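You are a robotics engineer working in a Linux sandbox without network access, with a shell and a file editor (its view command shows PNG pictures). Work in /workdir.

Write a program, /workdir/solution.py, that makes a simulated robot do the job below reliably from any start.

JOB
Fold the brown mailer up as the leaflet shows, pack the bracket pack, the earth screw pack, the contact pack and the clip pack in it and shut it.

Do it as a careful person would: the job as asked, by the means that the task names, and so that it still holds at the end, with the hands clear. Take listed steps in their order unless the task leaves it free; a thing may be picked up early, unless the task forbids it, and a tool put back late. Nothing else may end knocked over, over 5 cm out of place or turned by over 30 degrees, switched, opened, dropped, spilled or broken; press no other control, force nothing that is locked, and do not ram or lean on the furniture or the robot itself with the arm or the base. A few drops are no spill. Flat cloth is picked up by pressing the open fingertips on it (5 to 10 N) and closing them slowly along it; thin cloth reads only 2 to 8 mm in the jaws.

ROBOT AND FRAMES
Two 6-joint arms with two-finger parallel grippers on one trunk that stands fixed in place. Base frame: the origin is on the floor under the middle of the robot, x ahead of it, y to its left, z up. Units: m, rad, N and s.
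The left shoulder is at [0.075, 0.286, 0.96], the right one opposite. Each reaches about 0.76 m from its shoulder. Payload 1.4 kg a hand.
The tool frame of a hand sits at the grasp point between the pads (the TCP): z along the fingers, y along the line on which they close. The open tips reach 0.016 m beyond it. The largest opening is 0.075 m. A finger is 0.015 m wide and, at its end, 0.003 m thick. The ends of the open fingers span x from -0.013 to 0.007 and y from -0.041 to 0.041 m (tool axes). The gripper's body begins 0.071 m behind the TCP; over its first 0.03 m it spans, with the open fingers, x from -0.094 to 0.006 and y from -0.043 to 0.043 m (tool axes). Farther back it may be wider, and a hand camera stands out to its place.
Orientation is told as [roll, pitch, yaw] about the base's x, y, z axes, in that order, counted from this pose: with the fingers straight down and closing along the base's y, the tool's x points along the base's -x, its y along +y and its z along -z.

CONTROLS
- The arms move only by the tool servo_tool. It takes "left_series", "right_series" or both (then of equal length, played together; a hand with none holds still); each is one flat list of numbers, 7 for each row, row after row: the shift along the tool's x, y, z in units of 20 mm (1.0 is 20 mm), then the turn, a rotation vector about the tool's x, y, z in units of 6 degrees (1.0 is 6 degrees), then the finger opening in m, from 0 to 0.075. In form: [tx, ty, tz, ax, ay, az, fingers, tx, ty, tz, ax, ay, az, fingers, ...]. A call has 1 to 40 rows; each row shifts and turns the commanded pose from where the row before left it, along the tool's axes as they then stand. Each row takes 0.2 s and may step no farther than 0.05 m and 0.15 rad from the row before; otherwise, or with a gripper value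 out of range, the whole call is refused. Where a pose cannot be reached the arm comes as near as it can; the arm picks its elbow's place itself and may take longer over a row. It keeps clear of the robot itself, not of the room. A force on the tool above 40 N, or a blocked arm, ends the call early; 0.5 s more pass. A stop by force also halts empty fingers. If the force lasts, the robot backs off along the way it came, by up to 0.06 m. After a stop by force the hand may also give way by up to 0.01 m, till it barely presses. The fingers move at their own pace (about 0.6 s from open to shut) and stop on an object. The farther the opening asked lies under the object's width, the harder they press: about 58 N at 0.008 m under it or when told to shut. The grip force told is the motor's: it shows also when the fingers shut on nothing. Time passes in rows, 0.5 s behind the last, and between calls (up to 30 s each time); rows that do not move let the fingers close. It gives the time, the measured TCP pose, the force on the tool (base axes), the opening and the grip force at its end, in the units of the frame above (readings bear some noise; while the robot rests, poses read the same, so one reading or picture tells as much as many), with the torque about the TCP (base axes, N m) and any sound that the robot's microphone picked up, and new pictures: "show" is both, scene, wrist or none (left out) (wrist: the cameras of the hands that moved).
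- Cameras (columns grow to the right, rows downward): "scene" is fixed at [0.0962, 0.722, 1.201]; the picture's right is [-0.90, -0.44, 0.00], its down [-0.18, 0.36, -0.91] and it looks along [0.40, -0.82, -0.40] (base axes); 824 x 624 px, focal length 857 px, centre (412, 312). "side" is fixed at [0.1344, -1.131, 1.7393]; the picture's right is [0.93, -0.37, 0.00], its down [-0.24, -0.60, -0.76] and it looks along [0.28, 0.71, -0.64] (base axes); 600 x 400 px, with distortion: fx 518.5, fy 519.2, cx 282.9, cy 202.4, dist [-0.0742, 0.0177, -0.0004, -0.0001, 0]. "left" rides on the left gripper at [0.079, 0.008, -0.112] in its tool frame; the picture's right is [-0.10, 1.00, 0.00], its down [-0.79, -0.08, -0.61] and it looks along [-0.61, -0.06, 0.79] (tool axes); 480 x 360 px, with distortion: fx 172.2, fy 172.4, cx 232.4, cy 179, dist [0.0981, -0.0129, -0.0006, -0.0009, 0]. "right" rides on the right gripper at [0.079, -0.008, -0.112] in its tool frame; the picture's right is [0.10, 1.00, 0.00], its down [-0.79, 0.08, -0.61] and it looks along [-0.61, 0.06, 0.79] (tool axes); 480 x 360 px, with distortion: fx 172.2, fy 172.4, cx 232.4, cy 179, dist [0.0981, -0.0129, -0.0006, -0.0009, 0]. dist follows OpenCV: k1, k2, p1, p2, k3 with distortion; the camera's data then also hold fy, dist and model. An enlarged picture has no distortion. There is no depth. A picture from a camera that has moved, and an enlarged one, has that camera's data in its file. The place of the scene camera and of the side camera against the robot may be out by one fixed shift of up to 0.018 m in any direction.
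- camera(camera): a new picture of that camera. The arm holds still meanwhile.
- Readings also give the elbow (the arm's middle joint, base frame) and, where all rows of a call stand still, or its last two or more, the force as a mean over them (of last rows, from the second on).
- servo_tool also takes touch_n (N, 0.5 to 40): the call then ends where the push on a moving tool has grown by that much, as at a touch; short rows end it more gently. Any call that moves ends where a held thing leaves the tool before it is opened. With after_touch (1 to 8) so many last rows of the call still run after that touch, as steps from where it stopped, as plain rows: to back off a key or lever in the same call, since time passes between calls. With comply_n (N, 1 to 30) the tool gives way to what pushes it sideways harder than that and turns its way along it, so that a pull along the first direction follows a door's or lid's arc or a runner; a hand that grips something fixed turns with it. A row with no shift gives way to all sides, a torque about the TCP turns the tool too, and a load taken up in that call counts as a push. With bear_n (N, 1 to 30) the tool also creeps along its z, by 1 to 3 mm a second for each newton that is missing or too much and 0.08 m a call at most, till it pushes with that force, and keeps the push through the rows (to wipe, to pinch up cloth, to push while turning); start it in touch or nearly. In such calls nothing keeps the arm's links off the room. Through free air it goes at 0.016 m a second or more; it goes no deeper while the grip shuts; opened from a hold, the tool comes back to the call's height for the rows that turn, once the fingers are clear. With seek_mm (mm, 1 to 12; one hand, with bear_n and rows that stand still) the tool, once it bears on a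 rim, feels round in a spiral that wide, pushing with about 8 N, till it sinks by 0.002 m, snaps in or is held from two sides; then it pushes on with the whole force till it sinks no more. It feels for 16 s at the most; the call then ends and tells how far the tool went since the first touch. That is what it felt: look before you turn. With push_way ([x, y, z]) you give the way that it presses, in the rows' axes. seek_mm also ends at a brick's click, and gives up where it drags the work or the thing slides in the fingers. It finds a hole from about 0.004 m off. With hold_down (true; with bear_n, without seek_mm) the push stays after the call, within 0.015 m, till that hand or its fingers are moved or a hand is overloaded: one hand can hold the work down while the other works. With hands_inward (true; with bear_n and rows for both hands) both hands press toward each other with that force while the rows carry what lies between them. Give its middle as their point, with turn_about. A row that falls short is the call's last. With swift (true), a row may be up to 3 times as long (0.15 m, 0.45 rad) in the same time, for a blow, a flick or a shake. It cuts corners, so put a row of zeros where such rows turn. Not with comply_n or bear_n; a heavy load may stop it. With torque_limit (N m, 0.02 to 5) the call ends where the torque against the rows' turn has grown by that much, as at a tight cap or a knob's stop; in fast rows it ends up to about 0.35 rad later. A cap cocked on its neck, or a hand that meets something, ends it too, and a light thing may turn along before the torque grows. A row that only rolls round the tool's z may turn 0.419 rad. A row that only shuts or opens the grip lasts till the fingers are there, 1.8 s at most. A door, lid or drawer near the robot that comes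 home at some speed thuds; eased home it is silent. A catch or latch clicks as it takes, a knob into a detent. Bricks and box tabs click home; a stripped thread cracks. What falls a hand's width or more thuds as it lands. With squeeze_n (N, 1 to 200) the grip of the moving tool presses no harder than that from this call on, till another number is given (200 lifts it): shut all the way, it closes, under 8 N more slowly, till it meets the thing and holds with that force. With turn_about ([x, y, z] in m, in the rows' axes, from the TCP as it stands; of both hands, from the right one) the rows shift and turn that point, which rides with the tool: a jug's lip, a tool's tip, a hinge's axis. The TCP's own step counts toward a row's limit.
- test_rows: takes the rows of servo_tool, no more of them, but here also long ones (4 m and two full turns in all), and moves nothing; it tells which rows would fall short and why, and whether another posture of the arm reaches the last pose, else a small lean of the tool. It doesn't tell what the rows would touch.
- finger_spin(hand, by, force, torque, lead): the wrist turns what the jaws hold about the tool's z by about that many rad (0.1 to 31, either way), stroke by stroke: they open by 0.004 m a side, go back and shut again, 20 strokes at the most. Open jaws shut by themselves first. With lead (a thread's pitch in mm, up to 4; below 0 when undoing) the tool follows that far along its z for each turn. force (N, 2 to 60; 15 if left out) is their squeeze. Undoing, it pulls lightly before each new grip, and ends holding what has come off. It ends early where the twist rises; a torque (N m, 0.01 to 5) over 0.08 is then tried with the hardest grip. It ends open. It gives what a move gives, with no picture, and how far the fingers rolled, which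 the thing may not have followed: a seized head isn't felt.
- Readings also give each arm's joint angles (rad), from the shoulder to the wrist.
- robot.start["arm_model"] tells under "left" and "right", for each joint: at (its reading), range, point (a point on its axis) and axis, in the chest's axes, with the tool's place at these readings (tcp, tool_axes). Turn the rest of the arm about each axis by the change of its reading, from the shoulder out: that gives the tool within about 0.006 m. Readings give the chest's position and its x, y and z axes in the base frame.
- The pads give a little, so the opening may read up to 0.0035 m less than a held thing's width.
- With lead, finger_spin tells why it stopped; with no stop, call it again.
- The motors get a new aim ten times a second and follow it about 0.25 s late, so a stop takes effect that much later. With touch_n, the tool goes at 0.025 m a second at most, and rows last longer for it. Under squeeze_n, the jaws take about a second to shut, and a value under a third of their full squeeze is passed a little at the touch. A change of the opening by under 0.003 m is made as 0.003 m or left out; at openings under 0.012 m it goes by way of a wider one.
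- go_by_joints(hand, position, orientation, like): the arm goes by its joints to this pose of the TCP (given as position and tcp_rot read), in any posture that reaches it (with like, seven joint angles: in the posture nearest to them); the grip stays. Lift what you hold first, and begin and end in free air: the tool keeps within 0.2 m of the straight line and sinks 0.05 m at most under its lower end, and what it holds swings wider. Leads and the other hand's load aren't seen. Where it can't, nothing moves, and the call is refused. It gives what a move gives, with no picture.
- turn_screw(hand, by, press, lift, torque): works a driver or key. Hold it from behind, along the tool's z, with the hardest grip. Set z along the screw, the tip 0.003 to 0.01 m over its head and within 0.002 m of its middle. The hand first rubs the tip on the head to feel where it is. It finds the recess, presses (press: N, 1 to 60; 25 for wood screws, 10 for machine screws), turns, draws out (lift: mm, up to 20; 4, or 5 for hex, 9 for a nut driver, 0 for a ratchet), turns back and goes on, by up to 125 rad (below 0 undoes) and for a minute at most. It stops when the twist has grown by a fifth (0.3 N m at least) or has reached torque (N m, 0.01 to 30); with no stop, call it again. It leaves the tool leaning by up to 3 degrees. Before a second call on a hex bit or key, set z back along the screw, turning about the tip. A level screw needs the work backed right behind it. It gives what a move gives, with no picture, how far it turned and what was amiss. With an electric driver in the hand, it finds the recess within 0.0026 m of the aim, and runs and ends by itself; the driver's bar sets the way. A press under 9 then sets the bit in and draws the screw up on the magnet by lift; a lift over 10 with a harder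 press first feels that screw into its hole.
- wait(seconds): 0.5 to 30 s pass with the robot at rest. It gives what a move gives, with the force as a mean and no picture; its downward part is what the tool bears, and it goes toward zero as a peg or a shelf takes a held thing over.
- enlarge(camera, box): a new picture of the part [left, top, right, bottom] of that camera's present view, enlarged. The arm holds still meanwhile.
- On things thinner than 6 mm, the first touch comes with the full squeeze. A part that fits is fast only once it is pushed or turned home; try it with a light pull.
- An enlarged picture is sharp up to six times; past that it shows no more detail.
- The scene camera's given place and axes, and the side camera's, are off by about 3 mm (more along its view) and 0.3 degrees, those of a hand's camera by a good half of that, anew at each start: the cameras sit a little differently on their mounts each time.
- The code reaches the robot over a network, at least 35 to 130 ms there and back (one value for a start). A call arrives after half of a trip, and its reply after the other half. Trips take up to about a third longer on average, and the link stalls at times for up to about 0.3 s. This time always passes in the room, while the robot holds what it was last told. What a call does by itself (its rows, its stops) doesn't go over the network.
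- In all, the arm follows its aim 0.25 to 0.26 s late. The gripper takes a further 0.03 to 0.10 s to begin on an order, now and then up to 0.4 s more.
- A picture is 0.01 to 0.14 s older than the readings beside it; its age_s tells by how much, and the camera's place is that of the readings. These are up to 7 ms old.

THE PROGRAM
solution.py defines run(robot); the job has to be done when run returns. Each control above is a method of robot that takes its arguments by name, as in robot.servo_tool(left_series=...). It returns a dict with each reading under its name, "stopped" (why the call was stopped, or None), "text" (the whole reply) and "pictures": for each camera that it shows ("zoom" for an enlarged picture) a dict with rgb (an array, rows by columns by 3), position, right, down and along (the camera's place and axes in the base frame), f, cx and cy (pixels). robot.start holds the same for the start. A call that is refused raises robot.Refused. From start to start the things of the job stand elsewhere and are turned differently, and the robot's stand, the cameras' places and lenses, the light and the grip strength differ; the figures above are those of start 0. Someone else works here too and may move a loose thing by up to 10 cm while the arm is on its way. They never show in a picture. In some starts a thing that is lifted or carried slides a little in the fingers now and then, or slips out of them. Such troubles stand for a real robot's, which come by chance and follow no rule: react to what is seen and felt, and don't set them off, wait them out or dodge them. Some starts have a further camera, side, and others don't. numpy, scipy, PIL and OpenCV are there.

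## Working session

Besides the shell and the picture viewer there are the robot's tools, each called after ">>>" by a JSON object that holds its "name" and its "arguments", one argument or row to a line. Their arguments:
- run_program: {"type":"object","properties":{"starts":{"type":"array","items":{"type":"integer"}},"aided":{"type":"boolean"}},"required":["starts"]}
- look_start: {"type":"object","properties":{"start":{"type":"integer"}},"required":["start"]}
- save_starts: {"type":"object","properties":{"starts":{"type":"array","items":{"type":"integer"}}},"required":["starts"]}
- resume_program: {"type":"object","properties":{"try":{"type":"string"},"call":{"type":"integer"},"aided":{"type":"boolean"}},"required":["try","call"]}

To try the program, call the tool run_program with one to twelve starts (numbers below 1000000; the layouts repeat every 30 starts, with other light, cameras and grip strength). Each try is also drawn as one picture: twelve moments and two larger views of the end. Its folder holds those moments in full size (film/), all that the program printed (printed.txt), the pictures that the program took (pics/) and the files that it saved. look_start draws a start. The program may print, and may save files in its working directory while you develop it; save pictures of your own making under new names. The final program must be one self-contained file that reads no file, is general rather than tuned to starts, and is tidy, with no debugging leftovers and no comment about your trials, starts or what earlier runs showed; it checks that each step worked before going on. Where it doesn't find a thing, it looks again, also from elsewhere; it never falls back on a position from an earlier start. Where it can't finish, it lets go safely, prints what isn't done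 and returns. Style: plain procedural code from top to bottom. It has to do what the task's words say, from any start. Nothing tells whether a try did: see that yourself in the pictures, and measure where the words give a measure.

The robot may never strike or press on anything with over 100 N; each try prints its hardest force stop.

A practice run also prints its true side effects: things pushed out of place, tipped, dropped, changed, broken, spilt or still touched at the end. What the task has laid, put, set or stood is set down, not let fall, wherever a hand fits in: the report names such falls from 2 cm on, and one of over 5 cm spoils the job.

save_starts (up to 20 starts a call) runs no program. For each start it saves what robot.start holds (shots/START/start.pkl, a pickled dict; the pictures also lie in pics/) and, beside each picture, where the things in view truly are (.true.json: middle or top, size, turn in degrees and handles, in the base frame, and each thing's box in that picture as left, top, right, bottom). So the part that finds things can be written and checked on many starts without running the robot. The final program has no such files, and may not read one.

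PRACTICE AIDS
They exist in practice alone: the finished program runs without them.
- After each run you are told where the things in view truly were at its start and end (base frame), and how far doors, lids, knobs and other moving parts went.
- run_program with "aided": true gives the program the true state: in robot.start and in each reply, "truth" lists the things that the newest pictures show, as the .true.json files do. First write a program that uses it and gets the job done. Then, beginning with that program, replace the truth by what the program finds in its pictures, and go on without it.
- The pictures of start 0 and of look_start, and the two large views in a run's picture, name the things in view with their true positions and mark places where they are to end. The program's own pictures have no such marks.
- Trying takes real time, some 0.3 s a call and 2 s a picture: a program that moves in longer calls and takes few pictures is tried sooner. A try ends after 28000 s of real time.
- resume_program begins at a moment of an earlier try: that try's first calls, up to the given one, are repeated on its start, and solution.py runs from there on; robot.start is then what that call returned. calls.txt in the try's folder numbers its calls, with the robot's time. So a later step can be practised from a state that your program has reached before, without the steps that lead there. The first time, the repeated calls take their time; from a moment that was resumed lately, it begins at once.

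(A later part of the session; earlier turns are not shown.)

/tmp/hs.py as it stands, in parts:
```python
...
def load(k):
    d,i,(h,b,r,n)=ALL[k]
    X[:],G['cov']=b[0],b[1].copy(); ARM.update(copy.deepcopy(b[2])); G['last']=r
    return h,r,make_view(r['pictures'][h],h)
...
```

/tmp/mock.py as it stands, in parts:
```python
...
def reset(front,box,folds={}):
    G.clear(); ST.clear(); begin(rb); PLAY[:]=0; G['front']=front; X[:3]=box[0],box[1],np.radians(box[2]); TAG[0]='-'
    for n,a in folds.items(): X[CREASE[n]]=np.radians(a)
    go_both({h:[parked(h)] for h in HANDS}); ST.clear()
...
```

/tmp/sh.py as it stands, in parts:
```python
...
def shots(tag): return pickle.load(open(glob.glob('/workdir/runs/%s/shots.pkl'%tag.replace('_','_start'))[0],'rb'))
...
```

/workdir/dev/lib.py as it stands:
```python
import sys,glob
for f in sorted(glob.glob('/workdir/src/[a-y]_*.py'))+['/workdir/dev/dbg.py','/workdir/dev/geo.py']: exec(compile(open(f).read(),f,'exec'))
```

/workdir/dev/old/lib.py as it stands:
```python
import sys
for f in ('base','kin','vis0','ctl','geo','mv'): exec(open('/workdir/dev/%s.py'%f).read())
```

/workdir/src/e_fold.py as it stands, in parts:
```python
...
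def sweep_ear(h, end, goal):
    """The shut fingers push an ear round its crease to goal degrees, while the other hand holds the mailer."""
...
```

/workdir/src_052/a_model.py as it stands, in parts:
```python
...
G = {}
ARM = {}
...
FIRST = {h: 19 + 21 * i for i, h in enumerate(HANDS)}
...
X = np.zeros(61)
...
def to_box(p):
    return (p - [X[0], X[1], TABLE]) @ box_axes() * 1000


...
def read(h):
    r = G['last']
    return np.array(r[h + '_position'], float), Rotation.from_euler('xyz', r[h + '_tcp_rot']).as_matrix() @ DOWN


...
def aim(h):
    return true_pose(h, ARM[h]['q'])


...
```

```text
truly, at the end (base frame, m): brown mailer middle [0.409, 0.0, 0.741], turned -89.0 degrees; bracket pack middle [0.353, 0.338, 0.752], turned 0.0 degrees; brown mailer inside top [0.413, 0.0, 0.743], turned -89.0 degrees; earth screw pack middle [0.472, 0.42, 0.749], turned 1.0 degrees; contact pack middle [0.433, -0.356, 0.75], turned 122.0 degrees; clip pack middle [0.488, -0.544, 0.749], turned 151.0 degrees; brown mailer right inner wall middle [0.411, -0.205, 0.743], turned to 1.1 degrees (shut 90.0, open 0.0); brown mailer right wall top middle [0.411, -0.17, 0.742], turned to 1.1 degrees (shut 90.0, open 0.0); brown mailer left lid wing middle [0.481, 0.116, 0.865], turned to 1.4 degrees (shut 90.0, open 0.0); brown mailer right lid wing middle [0.484, -0.115, 0.865], turned to 1.0 degrees (shut 90.0, open 0.0); brown mailer left wall top middle [0.408, 0.1, 0.805], turned to 77.0 degrees (shut 90.0, open 0.0); brown mailer left front ear middle [0.37, 0.099, 0.775], turned to 89.6 degrees (shut 90.0, open 0.0); brown mailer right front ear middle [0.373, -0.102, 0.775], turned to 88.0 degrees (shut 90.0, open 0.0); brown mailer right outer wall middle [0.411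, -0.135, 0.742], turned to 0.1 degrees (shut 90.0, open 0.0); brown mailer left outer wall middle [0.408, 0.103, 0.773], turned to 89.7 degrees (shut 90.0, open 0.0); brown mailer left inner wall middle [0.408, 0.096, 0.775], turned to 102.2 degrees (shut 90.0, open 0.0)
truly, parts that move: brown mailer right wall top turns from 90 (shut) to 0 (open) degrees: 0 at the start, -0.3 to 1.4 on the way, 1.1 at the end; brown mailer right inner wall turns from 90 (shut) to 0 (open) degrees: 0 at the start, 0 to 1.2 on the way, 1.1 at the end; brown mailer right back ear turns from 90 (shut) to 0 (open) degrees: 0 at the start, -18.2 to 147.6 on the way, 84.3 at the end; brown mailer right outer wall turns from 90 (shut) to 0 (open) degrees: 0 at the start, 0 to 3.5 on the way, 0.1 at the end; brown mailer right lid wing turns from 90 (shut) to 0 (open) degrees: 0 at the start, 0 to 1.1 on the way, 1 at the end; brown mailer lid turns from 90 (shut) to 0 (open) degrees: -0 at the start, -0 to 10.5 on the way, 0.4 at the end; brown mailer right front ear turns from 90 (shut) to 0 (open) degrees: -0 at the start, -4.3 to 152.8 on the way, 88 at the end; brown mailer tuck flap turns from 90 (shut) to 0 (open) degrees: -0 at the start, -0 to 1.2 on the way, 1 at the end
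a=84 rfea=88 | 415 6 1 a0 t0 
88 l [-18.7 109.8 102.4] e [-6 -1 -1] w55.5 fwa=86 lbea=89 lfea=89 liwa=5 lowa=85 lwto=6 rbea=84 rfea=88 | 415 6 1 a0 t0 
124 l [-16.6  86.6  95. ] e [-4  1 -3] w55.5 fwa=86 lbea=90 lfea=90 liwa=12 lowa=90 lwto=26 rbea=84 rfea=88 | 415 6 1 a0 t0 
160 l [-20.6  60.3  86.4] e [-8 -7  2] w57.7 fwa=86 lbea=90 lfea=90 liwa=12 lowa=90 lwto=60 rbea=84 rfea=88 | 415 6 0 a0 t0 
180 l [-21.2  56.1  70.1] e [-8 -5 -1] w57.3 fwa=86 lbea=90 lfea=90 liwa=26 lowa=90 lwto=69 rbea=84 rfea=88 | 415 6 0 a0 t0 
215 l [-20.9  60.9  39.4] e [-8 -1 -7] w54.6 bwa=83 fwa=86 lbea=90 lfea=90 liwa=56 lowa=90 lwto=78 rbea=84 rfea=88 | 415 6 0 a0 t0 
237 l [-17.8  70.4  28.6] e [-5  0 -4] w43.4 bwa=84 fwa=86 lbea=90 lfea=90 liwa=64 lowa=90 lwto=84 rbea=84 rfea=88 | 415 6 1 a0 t0 
248 l [-16.7  78.9  23. ] e [-4  2 -4] w34.7 bwa=84 fwa=86 lbea=90 lfea=90 liwa=71 lowa=90 lwto=88 rbea=84 rfea=88 | 415 6 1 a0 t0 
pinch l [-14.1  99.4  20.3] e [-1  0 -5] w8.4 bwa=84 fwa=87 lbea=90 lfea=90 liwa=112 lowa=90 lwto=68 rbea=84 rfea=88 | 415 4 1 a0 t0  STOP stopped in row 1 (left hand): the held thing left the tool; the commanded pose is now the measured one
stroke l [-17.1 100.3   7.9] e [-5  1 -9] w9.3 bwa=84 fwa=87 lbea=90 lfea=90 liwa=102 lowa=90 lwto=78 rbea=84 rfea=88 | 414 4 1 a0 t0 
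ease l [-15.6 101.3   8.8] e [-3  2 -4] w13.3 fwa=87 lbea=90 lfea=90 liwa=102 lowa=90 lwto=78 rbea=84 rfea=88 | 415 4 1 a0 t0 
pinch l [-12.1  98.8  26.3] e [1 0 1] w8.4 fwa=87 lbea=90 lfea=90 liwa=109 lowa=90 lwto=71 rbea=84 rfea=88 | 415 4 2 a0 t1 
stroke l [-15.7  99.3   7.6] e [-3  0 -9] w9.3 bwa=84 fwa=87 lbea=90 lfea=90 liwa=102 lowa=90 lwto=78 rbea=84 rfea=88 | 415 3 1 a0 t0 
ease l [-14.4 100.2   9. ] e [-2  0 -4] w13.3 fwa=87 lbea=90 lfea=90 liwa=102 lowa=90 lwto=78 rbea=84 rfea=88 | 415 3 1 a0 t0 
pinch l [-12.7  97.5  25.6] e [ 1 -1  0] w8.4 fwa=87 lbea=90 lfea=90 liwa=109 lowa=90 lwto=71 rbea=84 rfea=88 | 415 2 1 a0 t0 
stroke l [-16.5  98.    8. ] e [-4 -2 -9] w9.6 bwa=84 fwa=87 lbea=90 lfea=90 liwa=102 lowa=90 lwto=78 rbea=84 rfea=88 | 415 2 1 a0 t0 
ease l [-14.7  99.4   9. ] e [-2  0 -4] w13.3 fwa=87 lbea=90 lfea=90 liwa=102 lowa=90 lwto=78 rbea=84 rfea=88 | 415 2 1 a0 t0 
open l [-3.1 93.3 99.3] e [ 9 -6  7] w30.4 fwa=87 lbea=90 lfea=90 liwa=102 lowa=90 lwto=77 rbea=84 rfea=88 | 415 2 1 a0 t0 
Stopped: the left side wall did not click home. Not done: folding the left side, folding the right side, creasing the tuck flap, packing, folding the wings, shutting the lid

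start 2: the program ran to its end; ended at 1142 s after 614 calls; force stops 0; side effects: none; picture: runs/054_start2/film.png
truly, at the start (base frame, m): brown mailer middle [0.416, -0.108, 0.741], turned -65.0 degrees; bracket pack middle [0.374, 0.217, 0.752], turned 19.0 degrees; brown mailer inside top [0.42, -0.106, 0.743], turned -65.0 degrees; earth screw pack middle [0.535, 0.2, 0.749], turned -90.0 degrees; contact pack middle [0.344, -0.461, 0.75], turned -12.0 degrees; clip pack middle [0.525, -0.553, 0.749], turned 170.0 degrees; brown mailer left front ear middle [0.279, -0.031, 0.741], turned to -0.0 degrees (shut 90.0, open 0.0); brown mailer left wall top middle [0.344, 0.047, 0.741], turned to 0.0 degrees (shut 90.0, open 0.0); brown mailer left inner wall middle [0.33, 0.078, 0.741], turned to 0.0 degrees (shut 90.0, open 0.0); brown mailer left outer wall middle [0.359, 0.015, 0.741], turned to 0.0 degrees (shut 90.0, open 0.0); brown mailer front wall middle [0.332, -0.147, 0.741], turned to 0.0 degrees (shut 90.0, open 0.0); brown mailer left back ear middle [0.445, 0.047, 0.741], turned to 0.0 degrees (shut 90.0, open 0.0); brown mailer right front ear middle [0.386, -0.262, 0.741], turned to -0.0 degrees (shut 90.0, open 0.0); brown mailer back wall middle [0.5, -0.068, 0.741], turned to -0.0 degrees (shut 90.0, open 0.0); brown mailer right outer wall middle [0.473, -0.23, 0.741], turned to 0.0 degrees (shut 90.0, open 0.0); brown mailer right wall top middle [0.487, -0.262, 0.741], turned to 0.0 degrees (shut 90.0, open 0.0)
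truly, at the end (base frame, m): brown mailer middle [0.427, -0.029, 0.741], turned -94.0 degrees; bracket pack middle [0.461, -0.029, 0.755], turned -93.0 degrees; brown mailer inside top [0.431, -0.029, 0.743], turned -94.0 degrees; earth screw pack middle [0.405, 0.025, 0.752], turned -3.0 degrees; contact pack middle [0.404, -0.031, 0.753], turned -1.0 degrees; clip pack middle [0.408, -0.081, 0.752], turned 178.0 degrees; brown mailer right wall top middle [0.421, -0.129, 0.804], turned to 90.8 degrees (shut 90.0, open 0.0); brown mailer right front ear middle [0.387, -0.127, 0.772], turned to 89.5 degrees (shut 90.0, open 0.0); brown mailer right outer wall middle [0.421, -0.133, 0.773], turned to 89.6 degrees (shut 90.0, open 0.0); brown mailer right lid wing middle [0.422, -0.121, 0.779], turned to 89.0 degrees (shut 90.0, open 0.0); brown mailer right inner wall middle [0.421, -0.125, 0.773], turned to 88.5 degrees (shut 90.0, open 0.0); brown mailer right back ear middle [0.454, -0.131, 0.771], turned to 89.6 degrees (shut 90.0, open 0.0); brown mailer left wall top middle [0.434, 0.071, 0.805], turned to 81.8 degrees (shut 90.0, open 0.0); brown mailer left front ear middle [0.399, 0.073, 0.772], turned to 89.5 degrees (shut 90.0, open 0.0); brown mailer left outer wall middle [0.434, 0.074, 0.773], turned to 89.6 degrees (shut 90.0, open 0.0); brown mailer left inner wall middle [0.433, 0.067, 0.774], turned to 97.5 degrees (shut 90.0, open 0.0)
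truly, parts that move: brown mailer left front ear turns from 90 (shut) to 0 (open) degrees: -0 at the start, -6.2 to 146.8 on the way, 89.5 at the end; brown mailer left wall top turns from 90 (shut) to 0 (open) degrees: 0 at the start, -2.7 to 98.4 on the way, 81.8 at the end; brown mailer left inner wall turns from 90 (shut) to 0 (open) degrees: 0 at the start, -1.4 to 114.5 on the way, 97.5 at the end; brown mailer left outer wall turns from 90 (shut) to 0 (open) degrees: 0 at the start, -30 to 90.4 on the way, 89.6 at the end; brown mailer front wall turns from 90 (shut) to 0 (open) degrees: 0 at the start, 0 to 137.8 on the way, 89.2 at the end; brown mailer left back ear turns from 90 (shut) to 0 (open) degrees: 0 at the start, -46.4 to 149.6 on the way, 89.6 at the end; brown mailer right front ear turns from 90 (shut) to 0 (open) degrees: -0 at the start, -6.2 to 147.2 on the way, 89.5 at the end; brown mailer back wall turns from 90 (shut) to 0 (open) degrees: -0 at the start, -0 to 153.3 on the way, 91.1 at the end
2  51.8 121.1] e [-4  1 -1] w47.6 llwi=103 lwto=82 li=52 rbea=90 rfea=90 riwa=90 rlwi=89 rowa=90 rwto=91 tfl=104 | 424 -29 0 a-2 t0 
follow 3.8 l [-13.   51.6 122.2] e [2 1 0] w47.6 llwi=103 lwto=82 li=52 rbea=90 rfea=90 riwa=90 rlwi=89 rowa=90 rwto=91 tfl=115 | 424 -29 0 a-2 t0 
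follow 3.8 l [-20.   51.5 112.8] e [1 1 1] w47.3 llwi=103 lwto=82 li=58 rbea=90 rfea=90 riwa=90 rlwi=89 rowa=90 rwto=91 tfl=113 | 424 -29 0 a-2 t0 
follow 3.9 l [-20.3  51.1 109.1] e [5 0 5] w47.3 llwi=103 lwto=82 li=60 rbea=90 rfea=90 riwa=89 rlwi=89 rowa=90 rwto=91 tfl=115 | 426 -29 0 a-3 t0 
follow 2.6 l [-17.9  50.6 108.2] e [8 0 5] w47.3 llwi=103 lwto=82 li=58 rbea=90 rfea=90 riwa=89 rlwi=89 rowa=90 rwto=92 tfl=115 | 427 -29 0 a-4 t0 
follow 1.5 l [-19.   50.6 107. ] e [7 0 4] w47.3 llwi=103 lwto=82 li=58 rbea=90 rfea=90 riwa=89 rlwi=89 rowa=90 rwto=92 tfl=115 | 427 -29 0 a-4 t0 
follow 1.7 l [-25.1  50.8 100. ] e [4 0 5] w47.3 llwi=103 lwto=82 li=61 rbea=90 rfea=90 riwa=89 rlwi=89 rowa=90 rwto=92 tfl=112 | 427 -29 0 a-4 t0 
follow 1.2 l [-25.3  50.5  98.7] e [4 0 3] w47.6 lfea=90 llwi=103 lwto=82 rbea=90 rfea=90 riwa=89 rlwi=89 rowa=90 rwto=92 tfl=112 | 427 -29 0 a-4 t0 
follow 0.7 l [-25.4  50.6  98.3] e [4 0 3] w47.6 lfea=90 llwi=103 lwto=82 rbea=90 rfea=90 riwa=89 rlwi=89 rowa=90 rwto=92 tfl=112 | 427 -29 0 a-4 t0 
follow 1.4 l [-29.6  50.6  89.2] e [2 0 2] w47.6 lfea=90 llwi=103 lwto=82 rbea=90 rfea=90 riwa=89 rlwi=89 rowa=90 rwto=92 tfl=110 | 427 -29 0 a-4 t0  TIGHT l3:0.57
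in l [-29.6  50.6  89.2] e [2 0 2] w47.6 lfea=90 llwi=103 lwto=82 rbea=90 rfea=90 riwa=89 rlwi=89 rowa=90 rwto=92 tfl=110 | 427 -29 0 a-4 t0 
open l [-43.7  54.   85.8] e [ 2  3 -7] w67.9 lfea=90 llwi=103 lwto=82 rbea=90 rfea=90 riwa=89 rlwi=89 rowa=90 rwto=92 tfl=100 | 427 -29 0 a-4 t0 
down l [-43.8  53.2  75.2] e [ 5  2 -2] w67.5 lfea=90 liwa=98 llwi=103 lwto=82 rbea=90 rfea=90 riwa=89 rlwi=89 rowa=90 rwto=92 | 427 -29 0 a-4 t0 
press l [-43.5  53.9  73.2] e [ 5  3 -4] w67.5 lfea=90 liwa=98 llwi=103 lwto=82 rbea=90 rfea=90 riwa=89 rlwi=89 rowa=90 rwto=92 | 427 -29 0 a-4 t0 
free l [-43.2 127.4 145.1] e [ 5  1 -3] w67.5 lfea=90 lwto=82 li=91 rbea=90 rfea=90 riwa=88 rlwi=89 rowa=90 rwto=92 tfl=88 | 427 -29 0 a-4 t0 
 resync l True [-0.  2. -1.]
 look#78 l OK 0.87 5 moved [-7.4 -5.  -0.1] err [-2.  0.  0.] li=95/91 tfl=86/88 llwi=79/103
MARK shut_mailer 614 t=1142 lfea=90 liwa=98 lowa=90 lwto=82 rbea=90 rfea=90 riwa=88 rlwi=89 rowa=90 rwto=91 | 427 -29 0 a-4 t0
The mailer is folded, packed and shut.

start 4: the program ran to its end; ended at 1178 s after 629 calls; force stops 0; side effects: none; picture: runs/054_start4/film.png
truly, at the start (base frame, m): brown mailer middle [0.381, -0.036, 0.741], turned -102.0 degrees; bracket pack middle [0.344, 0.355, 0.752], turned 114.0 degrees; brown mailer inside top [0.385, -0.037, 0.743], turned -102.0 degrees; earth screw pack middle [0.278, 0.245, 0.749], turned 175.0 degrees; contact pack middle [0.286, -0.368, 0.75], turned 25.0 degrees; clip pack middle [0.488, -0.277, 0.749], turned -176.0 degrees; brown mailer right front ear middle [0.266, -0.143, 0.741], turned to -0.0 degrees (shut 90.0, open 0.0); brown mailer right outer wall middle [0.354, -0.169, 0.741], turned to 0.0 degrees (shut 90.0, open 0.0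); brown mailer right wall top middle [0.347, -0.203, 0.741], turned to 0.0 degrees (shut 90.0, open 0.0); brown mailer right inner wall middle [0.34, -0.236, 0.741], turned to 0.0 degrees (shut 90.0, open 0.0); brown mailer front wall middle [0.291, -0.018, 0.741], turned to 0.0 degrees (shut 90.0, open 0.0); brown mailer right back ear middle [0.445, -0.18, 0.741], turned to 0.0 degrees (shut 90.0, open 0.0); brown mailer back wall middle [0.473, -0.055, 0.741], turned to -0.0 degrees (shut 90.0, open 0.0); brown mailer left front ear middle [0.318, 0.107, 0.741], turned to -0.0 degrees (shut 90.0, open 0.0); brown mailer right lid wing middle [0.54, -0.187, 0.741], turned to 0.0 degrees (shut 90.0, open 0.0); brown mailer left outer wall middle [0.409, 0.096, 0.741], turned to 0.0 degrees (shut 90.0, open 0.0)
truly, at the end (base frame, m): brown mailer middle [0.433, -0.037, 0.741], turned -93.0 degrees; bracket pack middle [0.468, -0.039, 0.755], turned 87.0 degrees; brown mailer inside top [0.437, -0.037, 0.743], turned -93.0 degrees; earth screw pack middle [0.411, 0.015, 0.752], turned 177.0 degrees; contact pack middle [0.412, -0.038, 0.753], turned -3.0 degrees; clip pack middle [0.408, -0.088, 0.752], turned 177.0 degrees; brown mailer right wall top middle [0.428, -0.137, 0.805], turned to 86.5 degrees (shut 90.0, open 0.0); brown mailer right front ear middle [0.393, -0.135, 0.772], turned to 89.5 degrees (shut 90.0, open 0.0); brown mailer right outer wall middle [0.427, -0.14, 0.773], turned to 89.6 degrees (shut 90.0, open 0.0); brown mailer right inner wall middle [0.428, -0.133, 0.774], turned to 92.9 degrees (shut 90.0, open 0.0); brown mailer right lid wing middle [0.428, -0.129, 0.779], turned to 90.1 degrees (shut 90.0, open 0.0); brown mailer right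 back ear middle [0.461, -0.139, 0.771], turned to 89.6 degrees (shut 90.0, open 0.0); leaflet middle [0.653, -0.412, 0.883], turned -89.0 degrees; brown mailer left wall top middle [0.439, 0.063, 0.805], turned to 79.8 degrees (shut 90.0, open 0.0); brown mailer left front ear middle [0.404, 0.065, 0.772], turned to 89.5 degrees (shut 90.0, open 0.0); brown mailer left outer wall middle [0.439, 0.066, 0.773], turned to 89.6 degrees (shut 90.0, open 0.0)
truly, parts that move: brown mailer right front ear turns from 90 (shut) to 0 (open) degrees: -0 at the start, -4.8 to 146.4 on the way, 89.5 at the end; brown mailer right outer wall turns from 90 (shut) to 0 (open) degrees: 0 at the start, 0 to 90.4 on the way, 89.6 at the end; brown mailer right wall top turns from 90 (shut) to 0 (open) degrees: 0 at the start, -0.5 to 99.3 on the way, 86.5 at the end; brown mailer right inner wall turns from 90 (shut) to 0 (open) degrees: 0 at the start, 0 to 114.6 on the way, 92.9 at the end; brown mailer front wall turns from 90 (shut) to 0 (open) degrees: 0 at the start, 0 to 137.1 on the way, 89.2 at the end; brown mailer right back ear turns from 90 (shut) to 0 (open) degrees: 0 at the start, -18.1 to 150.6 on the way, 89.6 at the end; brown mailer back wall turns from 90 (shut) to 0 (open) degrees: -0 at the start, -0 to 151.9 on the way, 91.1 at the end; brown mailer left front ear turns from 90 (shut) to 0 (open) degrees: -0 at the start, -4.8 to 141.5 on the way, 89.5 at the end
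e [ 4 -2  3] w47.3 llwi=103 lwto=80 li=50 rbea=90 rfea=90 riwa=94 rlwi=90 rowa=90 rwto=86 tfl=115 | 431 -37 0 a-2 t0 
follow 2.8 l [-17.4  49.6 115.3] e [ 4 -1  3] w47.3 llwi=103 lwto=80 li=50 rbea=90 rfea=90 riwa=94 rlwi=90 rowa=90 rwto=86 tfl=115 | 431 -37 0 a-2 t0 
follow 2.2 l [-17.7  49.3 115.3] e [ 4 -2  3] w47.3 llwi=103 lwto=80 li=50 rbea=90 rfea=90 riwa=94 rlwi=90 rowa=90 rwto=86 tfl=115 | 431 -37 0 a-2 t0 
follow 1.9 l [-21.5  49.5 108.8] e [ 4 -1  5] w46.8 llwi=103 lwto=80 li=58 rbea=90 rfea=90 riwa=94 rlwi=90 rowa=90 rwto=86 tfl=112 | 433 -37 0 a-3 t0 
follow 1.4 l [-22.6  50.1 105.3] e [ 4 -1  3] w46.8 llwi=103 lwto=80 li=58 rbea=90 rfea=90 riwa=94 rlwi=90 rowa=90 rwto=86 tfl=112 | 433 -37 0 a-3 t0 
follow 2.1 l [-22.5  50.  104.4] e [ 4 -1  2] w46.9 llwi=103 lwto=80 li=58 rbea=90 rfea=90 riwa=94 rlwi=90 rowa=90 rwto=86 tfl=112 | 433 -37 0 a-3 t0 
follow 1.0 l [-26.9  50.3  99.4] e [ 3 -1  4] w46.9 llwi=103 lwto=80 li=61 rbea=90 rfea=90 riwa=94 rlwi=90 rowa=90 rwto=86 tfl=111 | 433 -37 0 a-3 t0 
follow 0.6 l [-27.   50.7  98.3] e [2 0 3] w46.9 llwi=103 lwto=80 li=61 rbea=90 rfea=90 riwa=94 rlwi=90 rowa=90 rwto=86 tfl=111 | 433 -37 0 a-3 t0 
follow 0.6 l [-28.   49.4  97.6] e [ 2 -2  3] w47.1 llwi=103 lwto=80 li=62 rbea=90 rfea=90 riwa=94 rlwi=90 rowa=90 rwto=86 tfl=110 | 433 -37 0 a-3 t0 
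follow 0.9 l [-30.5  50.2  89. ] e [ 2 -1  2] w47.2 lfea=90 llwi=103 lwto=80 rbea=90 rfea=90 riwa=94 rlwi=90 rowa=90 rwto=87 tfl=110 | 433 -37 0 a-3 t0  TIGHT l3:0.57
in l [-30.5  50.2  89. ] e [ 2 -1  2] w47.2 lfea=90 llwi=103 lwto=80 rbea=90 rfea=90 riwa=94 rlwi=90 rowa=90 rwto=87 tfl=110 | 433 -37 0 a-3 t0 
open l [-52.7  57.3  79.7] e [ -7   6 -13] w68.4 lfea=90 llwi=103 lwto=80 rbea=90 rfea=90 riwa=94 rlwi=90 rowa=90 rwto=87 tfl=97 | 433 -37 0 a-3 t0 
down l [-46.7  54.5  74.1] e [ 3  3 -3] w68.3 lfea=90 liwa=99 llwi=103 lwto=80 rbea=90 rfea=90 riwa=94 rlwi=90 rowa=90 rwto=87 | 433 -37 0 a-3 t0 
press l [-44.5  53.8  72. ] e [ 5  3 -6] w68.1 lfea=90 liwa=99 llwi=103 lwto=80 rbea=90 rfea=90 riwa=94 rlwi=90 rowa=90 rwto=87 | 433 -37 0 a-3 t0 
free l [-43.8 127.  145.7] e [ 4  1 -2] w68.4 lfea=90 lwto=80 li=91 rbea=90 rfea=90 riwa=93 rlwi=90 rowa=90 rwto=88 tfl=89 | 433 -37 0 a-3 t0 
 look#81 l OK 0.87 11 moved [-4.5 -4.  -0.7] err [-12.  -2.  -0.] li=88/91 tfl=84/89 lwto=83/80 liwa=103/99 llwi=81/103
MARK shut_mailer 629 t=1178 lfea=90 lowa=90 lwto=80 rbea=90 rfea=90 riwa=93 rlwi=90 rowa=90 rwto=86 | 433 -37 0 a-3 t0
The mailer is folded, packed and shut.
```

```bash
cd /workdir
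cat >> dev/dbg.py <<'E'
import builtins
def print(*a, **k):
    if 'sim' in G or 'robot' not in G or not hasattr(G['robot'], 'servo_tool') or str(a[0] if a else '').startswith(('Stopped', 'The mailer')): builtins.print(*a, **k)
    if 'sim' not in G and hasattr(G.get('robot'), 'servo_tool'):
        with open('log.txt', 'a') as f: builtins.print(*a, **k, file=f)
E
grep -n "MARK fold_right_ears" -A22 runs/054_start22/printed.txt | cut -c1-200; for s in 3 11 15 9 28 2 4; do echo == $s; sed -n '/MARK fold_right_ears/,/MARK fold_left_ears/p' runs/054_start$s/printed.txt | grep "^behind" | cut -c1-160; done
```

```text
137:MARK fold_right_ears 228 t=423 bwa=73 fwa=77 lowa=-4 rbea=85 rfea=81 | 439 6 2 a8 t1
138- look#36 r OK 0.82 13 moved [-9.3 -2.1 -1.3] err [-1.  1. -0.] fwa=80/77 rfea=84/81
139-grip r [-62.7  44.2  21.3] e [2 1 0] w2.2 bwa=73 fwa=80 rbea=85 rfea=81 | 439 6 2 a8 t1 
140- look#37 l OK 0.87 1 moved [-1.4 -1.3 -0.3] err [-1.  3.  1.] lowa=-0/-3 rfea=84/81
141-push l [ 64.3 123.  133. ] e [ 0  1 -8] w0.0 bwa=92 fwa=81 lbea=-18 llwi=4 lowa=-3 li=2 rbea=85 rfea=81 | 415 -2 4 a-7 t2 
142-done l [ 59.3 229.5 165.7] e [-1  0 -6] w0.0 bwa=89 fwa=78 rbea=85 rfea=81 | 415 -2 2 a-7 t1 
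143- look#38 l OK 0.84 0 moved [-0.9  0.4 -0.1] err [-1.  3.  1.] bwa=91/89 rfea=84/81
144- look#39 l FAILED 0.35 11 moved [ 0. -0.  0.] err [-1.  3.  1.] rfea=84/81
145-behind l [ 80.1 132.   16.1] e [-14   0 -18] w0.0 fwa=78 lbea=-30 lowa=-3 rbea=85 rfea=81 | 416 -3 2 a-8 t1  SHORT 53 TIGHT l3:0.34 l4:0.12
146-32 l [ 38.8 135.9  25.5] e [-6 -1 -1] w0.0 fwa=78 lbea=-18 lowa=-3 rbea=85 rfea=81 | 417 -3 2 a-8 t1 
147-92 l [ 19.8 100.6  30.8] e [-2 -4  2] w0.0 fwa=78 lbea=-18 lowa=-3 rbea=85 rfea=81 | 417 -3 2 a-8 t1 
148-135 l [38.4 69.9 39.3] e [ 6 -6  7] w0.0 bwa=85 fwa=78 lbea=-18 lowa=-3 rbea=85 rfea=81 | 417 -3 2 a-8 t1 
149-follow 2.4 l [45.2 63.8 38.9] e [ 7 -6  7] w0.0 bwa=85 fwa=78 lbea=-18 lowa=-3 rbea=85 rfea=81 | 417 -4 2 a-8 t1 
150-follow 2.9 l [48.1 65.3 36.4] e [ 4 -1  3] w0.0 bwa=84 fwa=78 lbea=-18 lowa=-3 rbea=85 rfea=81 | 417 -4 2 a-8 t1 
151-follow 4.0 l [46.1 66.9 30.4] e [ 3  1 -1] w0.0 bwa=84 fwa=78 lbea=-18 lowa=-3 rbea=85 rfea=81 | 417 -4 2 a-8 t1 
152-done l [ 31.4 135.6  65.9] e [ 2  1 -1] w0.0 fwa=78 lbea=-18 lowa=-3 rbea=85 rfea=81 | 417 -4 2 a-8 t1 
153- look#40 l OK 0.91 1 moved [-6.7  0.3  0. ] err [1. 3. 1.] bwa=86/84 lbea=-22/? rfea=84/81
154- look#41 l OK 0.75 4 moved [-1.6  1.  -1.4] err [2. 3. 1.] lbea=-22/-18 rfea=84/81
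155-behind l [ 82.  124.6  12.8] e [-17  -4 -18] w0.0 fwa=78 lbea=-32 lowa=-2 rbea=85 rfea=81 | 417 -4 1 a-8 t0  SHORT 70 TIGHT l3:0.34 l4:0.01
156-26 l [ 42.2 135.7  24.3] e [-8 -3 -3] w0.0 fwa=78 lbea=-18 lowa=-3 rbea=85 rfea=81 | 418 -5 2 a-9 t1 
157-86 l [ 20.  103.9  26.6] e [-5 -5 -4] w0.0 fwa=78 lbea=-18 lowa=-3 rbea=85 rfea=81 | 418 -5 2 a-9 t1 
158-141 l [38.4 67.3 36.1] e [ 1 -5  2] w0.0 bwa=84 fwa=78 lbea=-18 lowa=-3 rbea=85 rfea=81 | 418 -4 2 a-9 t1 
159-follow 2.3 l [45.7 61.9 35.1] e [ 2 -5  3] w0.0 bwa=83 fwa=78 lbea=-18 lowa=-3 rbea=85 rfea=81 | 418 -4 2 a-8 t1 
== 3
behind l [ 93.  129.1  23.2] e [ -5   0 -11] w0.0 fwa=76 lbea=-13 lowa=-3 rbea=82 rfea=85 | 406 9 2 a-6 t1 
behind l [-93.6 139.7  33.4] e [-1  0 -1] w0.0 fwa=75 lbea=78 lowa=-2 rbea=82 rfea=85 | 408 6 1 a-7 t0 
== 11
behind l [ 96.1 131.   28.3] e [-1  1 -6] w0.0 fwa=76 lbea=-17 lowa=-4 rbea=82 rfea=86 | 412 -1 2 a-7 t1 
behind l [-94.5 138.3  33.9] e [-2 -1 -2] w0.0 bwa=74 fwa=76 lowa=-3 rbea=82 rfea=86 | 413 -2 2 a-8 t1 
== 15
behind l [ 92.9 132.3  26.1] e [-2  1 -8] w0.0 fwa=76 lbea=-14 lowa=-3 rbea=81 rfea=84 | 414 -4 2 a-7 t1 
behind l [-94.5 139.8  32.4] e [-2  0 -3] w0.0 bwa=73 fwa=76 lowa=-3 rbea=81 rfea=84 | 416 -6 2 a-8 t1 
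== 9
behind l [ 92.8 132.   23.8] e [ -3   0 -10] w0.0 fwa=76 lbea=-12 lowa=-4 rbea=87 rfea=86 | 428 5 2 a-6 t1  TIGHT l3:0.34 l4:0.14
behind l [-92.5 139.1  34.7] e [ 0  0 -1] w0.0 bwa=67 fwa=76 lowa=-3 rbea=87 rfea=86 | 430 3 2 a-7 t1 
== 28
behind l [ 91.7 132.1  24.4] e [-5  1 -8] w0.0 fwa=78 lbea=-13 lowa=-2 rbea=84 rfea=88 | 408 1 1 a-7 t0 
behind l [-94.5 140.9  30.9] e [-2  1 -4] w0.0 bwa=74 fwa=77 rbea=84 rfea=88 | 410 -1 1 a-8 t0 
== 2
behind l [ 90.8 131.1  21.1] e [ -5   1 -13] w0.0 fwa=78 lbea=-12 lowa=-4 rbea=87 rfea=85 | 412 0 3 a-6 t1 
behind l [ 64.7 145.3  25.4] e [-4 -1 -7] w0.0 fwa=78 lbea=26 lowa=-3 rbea=87 rfea=85 | 413 -2 2 a-7 t1 
behind l [-93.6 140.8  36.4] e [-2  1  0] w0.0 bwa=69 fwa=78 lowa=-2 rbea=87 rfea=85 | 414 -2 2 a-7 t1 
== 4
behind l [ 92.9 132.2  26.6] e [-3  1 -7] w0.0 fwa=78 lbea=-13 lowa=-3 rbea=86 rfea=84 | 424 6 2 a-6 t1  TIGHT l3:0.55
behind l [-94.2 140.   32.5] e [-3  0 -4] w0.0 bwa=76 fwa=77 lowa=-2 rbea=86 rfea=84 | 425 5 1 a-7 t1 
```

```bash
cd /workdir && cat > /tmp/m12.py <<'E'
exec(open('/tmp/mock.py').read())
sh=pickle.load(open('/workdir/runs/054_start22/shots.pkl','rb'))
h,(x,cov,arm),r,n=sh[38]
reset(.31,(.41,0,0)); X[:]=x; ARM.update(copy.deepcopy(arm)); G['last'].update(r)
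print(X[:3],X[FIRST['left']:][:9], ARM['left']['q'], ARM['left']['bias'], ARM['left']['lag'], ARM['left']['load'])
_c=command
def command(h):
    print(TAG[0],ARM[h]['q'].round(2),'%.0f'%(1e3*G.get('short',0)),to_box(aim(h)[0]).round()); return _c(h)
def go(*a,**k): raise Stuck
try: sweep_ear('left','back',155)
except Stuck: pass
print([ (s[2]['left_joint angles']) for s in sh[38:42]])
E
python /tmp/m12.py
```

```text
[ 0.4139  0.0015 -0.1086] [-0.0035 -0.005   0.0042 -0.0527  0.0136  0.0415 -0.0143  0.0014  0.0025] [ 0.2854  0.3276  1.828   0.8141  1.3361 -0.3495] [-0.      0.0022 -0.0064  0.0028  0.0007  0.0012] [0.0077 0.0252 0.0177 0.0267 0.0176 0.0166] [ 0.  0.  0. -0.  0. -0.]
- [ 0.24  0.42  1.72  0.87  1.27 -0.3 ] 0 [-37. 175. 145.]
- [ 0.2   0.51  1.6   0.92  1.2  -0.24] 0 [-20. 177. 144.]
- [ 0.16  0.6   1.48  0.98  1.14 -0.18] 0 [ -3. 178. 143.]
- [ 0.12  0.69  1.36  1.04  1.07 -0.12] 0 [ 14. 179. 142.]
- [ 0.09  0.79  1.23  1.1   1.01 -0.05] 0 [ 31. 181. 141.]
- [0.06 0.88 1.09 1.16 0.94 0.02] 0 [ 48. 182. 140.]
- [0.04 0.98 0.94 1.21 0.88 0.09] 0 [ 65. 183. 139.]
- [0.02 1.09 0.78 1.27 0.82 0.18] 0 [ 82. 185. 138.]
- [-0.    1.21  0.59  1.35  0.76  0.27] 0 [ 99. 186. 138.]
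- [-0.02  1.33  0.38  1.41  0.7   0.38] 43 [115. 187. 139.]
- [-0.02  1.37  0.42  1.34  0.7   0.37] 0 [116. 187. 110.]
- [-0.02  1.38  0.5   1.25  0.7   0.37] 0 [116. 187.  83.]
- [-0.02  1.42  0.53  1.18  0.7   0.37] 0 [116. 187.  57.]
- [-0.    1.35  0.68  1.08  0.7   0.4 ] 0 [112. 178.  54.]
- [0.01 1.3  0.79 1.   0.7  0.42] 0 [107. 169.  51.]
- [0.03 1.27 0.88 0.93 0.71 0.45] 0 [102. 160.  48.]
- [0.05 1.23 0.96 0.86 0.71 0.47] 0 [ 97. 151.  45.]
- [0.06 1.21 1.03 0.8  0.71 0.5 ] 0 [ 92. 142.  43.]
[[0.286, 0.34, 0.0, 1.826, 0.819, 1.339, -0.347], [-0.021, 1.421, 0.0, 0.525, 1.19, 0.705, 0.339], [0.286, 0.328, 0.0, 1.817, 0.824, 1.332, -0.346], [-0.005, 1.6, 0.0, 0.351, 1.356, 0.682, 0.367]]
```

```bash
cd /workdir && for s in 3 11 15 9 22 28 2 4; do echo "== $s: behind r: $(sed -n '/MARK fold_back_wall/,/MARK fold_right_ears/p' runs/054_start$s/printed.txt | grep -c '^behind') pinches: $(grep -c '^MARK front' runs/054_start$s/printed.txt) strokes: $(grep -c '^stroke' runs/054_start$s/printed.txt) drags: $(grep -c '^dragged l' runs/054_start$s/printed.txt) shuts: $(grep -c '^lowered' runs/054_start$s/printed.txt) failedlooks: $(grep -c FAILED runs/054_start$s/printed.txt)"; grep -B3 "MARK fold_left_ears" runs/054_start$s/printed.txt | grep -o "bwa=[0-9/]*" | tr '\n' ' '; echo; done; sed -n '/MARK fold_wings/,$p' runs/054_start3/printed.txt | grep -v "^follow" | sed -E 's/ (rbea|rfea|lfea|lbea|rowa|lowa|riwa|liwa)=[0-9]+//g' | cut -c1-150 | head -48
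```

```text
== 3: behind r: 2 pinches: 5 strokes: 2 drags: 1 shuts: 4 failedlooks: 4
bwa=92 bwa=90 bwa=90/90 bwa=90 
== 11: behind r: 2 pinches: 5 strokes: 2 drags: 1 shuts: 1 failedlooks: 6
bwa=92 bwa=90 bwa=90/90 bwa=90 
== 15: behind r: 2 pinches: 5 strokes: 2 drags: 1 shuts: 0 failedlooks: 3
bwa=92 bwa=89 bwa=89/89 bwa=89 
== 9: behind r: 2 pinches: 5 strokes: 2 drags: 2 shuts: 1 failedlooks: 5
bwa=92 bwa=89 bwa=90/89 bwa=89 
== 22: behind r: 2 pinches: 4 strokes: 0 drags: 1 shuts: 0 failedlooks: 2

== 28: behind r: 2 pinches: 5 strokes: 3 drags: 5 shuts: 0 failedlooks: 1
bwa=92 bwa=89 bwa=88/89 bwa=89 
== 2: behind r: 2 pinches: 4 strokes: 2 drags: 1 shuts: 1 failedlooks: 5
bwa=92 bwa=90 bwa=90/90 bwa=90 
== 4: behind r: 2 pinches: 5 strokes: 2 drags: 1 shuts: 1 failedlooks: 3
bwa=92 bwa=89 bwa=89/89 bwa=89 
MARK fold_wings 578 t=1050 fwa=90 llwi=97 li=-11 rlwi=101 rwto=81 tfl=40 | 417 -36 0 a-2 t0
 resync r True [-1. -1. -1.]
 look#79 r OK 0.77 4 moved [ 1.4 -0.7 -0. ] err [ 3. -0. -0.] tfl=51/40
pressed r [ -8.7 105.8  59.5] e [-4 -3 -6] w9.4 bwa=90 fwa=90 li=-11 rlwi=101 rwto=81 tfl=40 | 417 -36 0 a-2 t0 
 look#80 l OK 0.79 1 moved [-0.4 -0.4  0.4] err [ 2. -1. -1.] lwto=83/79
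lowered l [ -2.7  59.4 156.2] e [10  9  6] w74.9 llwi=97 lwto=79 li=35 rlwi=100 rwto=84 | 415 -35 14 a-1 t8 
in l [-43.6  57.9  82.3] e [-13   7  -6] w48.8 llwi=94 lwto=95 rlwi=100 rwto=84 | 406 -46 0 a6 t0 
open l [-33.7  54.5  96.5] e [10  4  2] w68.6 llwi=93 lwto=94 rlwi=100 rwto=85 | 406 -46 0 a6 t0 
down l [-22.9  53.7 104.6] e [24  3 25] w69.4 llwi=96 lwto=94 rlwi=100 rwto=85 | 406 -46 0 a6 t0 
press l [-23.8  54.5 101.5] e [24  4 22] w69.4 llwi=96 lwto=94 rlwi=100 rwto=85 | 406 -46 0 a6 t0 
free l [-48.1 100.7 123.7] e [0 0 0] w67.9 llwi=95 lwto=94 rlwi=100 rwto=86 | 406 -45 0 a7 t0  STOP stopped in row 7 (left hand): the held thing left 
 resync l True [-3.  3. -3.]
 look#81 l OK 0.70 16 moved [43.  11.1 -0.2] err [2. 2. 0.] li=48/45 tfl=37/39 lwto=83/94/85 llwi=98/95
 resync r True [ 2.  1. -1.]
 look#82 r OK 0.78 4 moved [ 4.8  4.3 -0.6] err [ 1. -3. -1.] rwto=79/84/95 rlwi=104/100
pressed r [ -7.4 103.5  59.3] e [-2  0 -6] w9.4 bwa=90 fwa=90 li=45 rlwi=100 rwto=84 tfl=39 | 405 -42 0 a6 t0 
 look#83 l OK 0.77 1 moved [ 1.  -3.3 -0.3] err [2. 2. 0.] rwto=79/84/95 rlwi=104/100
lowered l [-21.1  51.4 145.1] e [-11   1  -9] w74.9 llwi=95 lwto=94 li=50 rlwi=100 rwto=84 tfl=41 | 405 -41 0 a6 t0 
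in l [-27.   48.1  94.4] e [ 3 -3  6] w48.0 llwi=95 lwto=94 rlwi=100 rwto=84 | 405 -41 0 a6 t0 
open l [-56.5  61.2  75. ] e [-12  10 -17] w67.9 llwi=95 lwto=94 rlwi=100 rwto=84 | 405 -41 0 a6 t0  TIGHT l3:0.49
down l [-37.   49.9  80. ] e [11 -1  1] w67.9 llwi=95 lwto=94 rlwi=100 rwto=84 | 405 -41 0 a6 t0 
press l [-36.   49.8  77.5] e [12 -1 -2] w67.9 llwi=95 lwto=94 rlwi=100 rwto=84 | 405 -41 0 a6 t0 
free l [-40.7 124.  151.1] e [ 5 -2  2] w67.9 fwa=90 llwi=95 lwto=94 li=54 rlwi=100 rwto=84 | 405 -41 0 a6 t0 
 look#84 l OK 0.75 1 moved [ 0.2  0.5 -0.2] err [2. 0. 0.] li=57/54 tfl=43/43 lwto=83/94/85 llwi=99/95
 look#85 r OK 0.89 2 moved [5.9 2.8 0. ] err [ 1. -4. -1.] rwto=79/84/95 rlwi=104/100
pressed r [ -7.6 104.1  59. ] e [-3 -1 -6] w10.1 bwa=91 fwa=90 li=54 rlwi=100 rwto=84 tfl=43 | 405 -41 0 a6 t0 
 look#86 l OK 0.77 1 moved [ 2.4 -3.3 -0.1] err [2. 1. 0.] rwto=79/84/95 rlwi=104/100
lowered l [-23.3  53.8 141.8] e [-11   3 -10] w74.9 llwi=95 lwto=94 li=54 rlwi=100 rwto=84 tfl=44 | 405 -41 0 a6 t0 
in l [-26.7  48.4  94.2] e [ 4 -2  6] w48.4 llwi=95 lwto=94 rlwi=100 rwto=84 | 405 -41 0 a6 t0 
open l [-55.4  61.4  74.3] e [-11  10 -17] w67.9 llwi=95 lwto=94 rlwi=100 rwto=84 | 404 -41 0 a7 t0  TIGHT l3:0.48
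down l [-36.   50.1  79.8] e [12 -1  1] w67.9 llwi=95 lwto=94 rlwi=100 rwto=84 | 404 -41 0 a7 t0 
press l [-34.7  49.7  77.2] e [13 -1 -2] w67.9 llwi=95 lwto=94 rlwi=100 rwto=84 | 404 -41 0 a7 t0 
free l [-39.8 125.2 149.4] e [ 6 -1  0] w67.9 fwa=90 llwi=95 lwto=94 li=54 rlwi=100 rwto=84 | 404 -41 0 a7 t0 
 look#87 l OK 0.72 3 moved [-1.8  0.4 -0.2] err [ 4.  0. -1.] li=58/54 tfl=40/44 lwto=83/94/85 llwi=99/95
 look#88 r OK 0.85 3 moved [ 4.8  3.  -0.3] err [ 2. -4. -2.] li=58/54 rwto=79/84/95 rlwi=104/100
pressed r [ -7.5 103.5  59.2] e [-2  0 -6] w9.4 bwa=91 fwa=90 li=54 rlwi=100 rwto=84 tfl=44 | 404 -41 0 a7 t0 
 look#89 l OK 0.76 1 moved [ 1.  -4.1  0.1] err [ 3.  2. -1.] li=58/54 rwto=79/84/95 rlwi=104/100
lowered l [-24.9  54.  141. ] e [-13   4 -12] w74.9 llwi=95 lwto=94 li=54 rlwi=100 rwto=84 tfl=44 | 404 -41 0 a6 t0 
in l [-27.7  48.8  93.7] e [ 3 -2  5] w46.4 llwi=95 lwto=94 rlwi=100 rwto=84 | 404 -41 0 a6 t0 
open l [-55.2  61.   74.4] e [-10  10 -17] w68.3 llwi=95 lwto=94 rlwi=100 rwto=84 | 404 -41 0 a6 t0  TIGHT l3:0.49
down l [-37.6  50.9  80.1] e [10  0  1] w68.3 llwi=95 lwto=94 rlwi=100 rwto=84 | 404 -41 0 a6 t0 
press l [-35.8  50.5  77.5] e [12 -1 -2] w68.3 llwi=95 lwto=94 rlwi=100 rwto=84 | 404 -41 0 a6 t0 
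free l [-40.9 124.3 149.7] e [ 5 -2  1] w68.3 fwa=91 llwi=95 lwto=94 li=54 rlwi=100 rwto=84 | 404 -41 0 a6 t0 
 look#90 l OK 0.69 3 moved [-1.8  0.8 -0.4] err [ 4.  0. -0.] li=58/54 tfl=40/44 lwto=83/94/85 llwi=99/95
Stopped: the lid does not stay shut. Not done: shutting the lid
```

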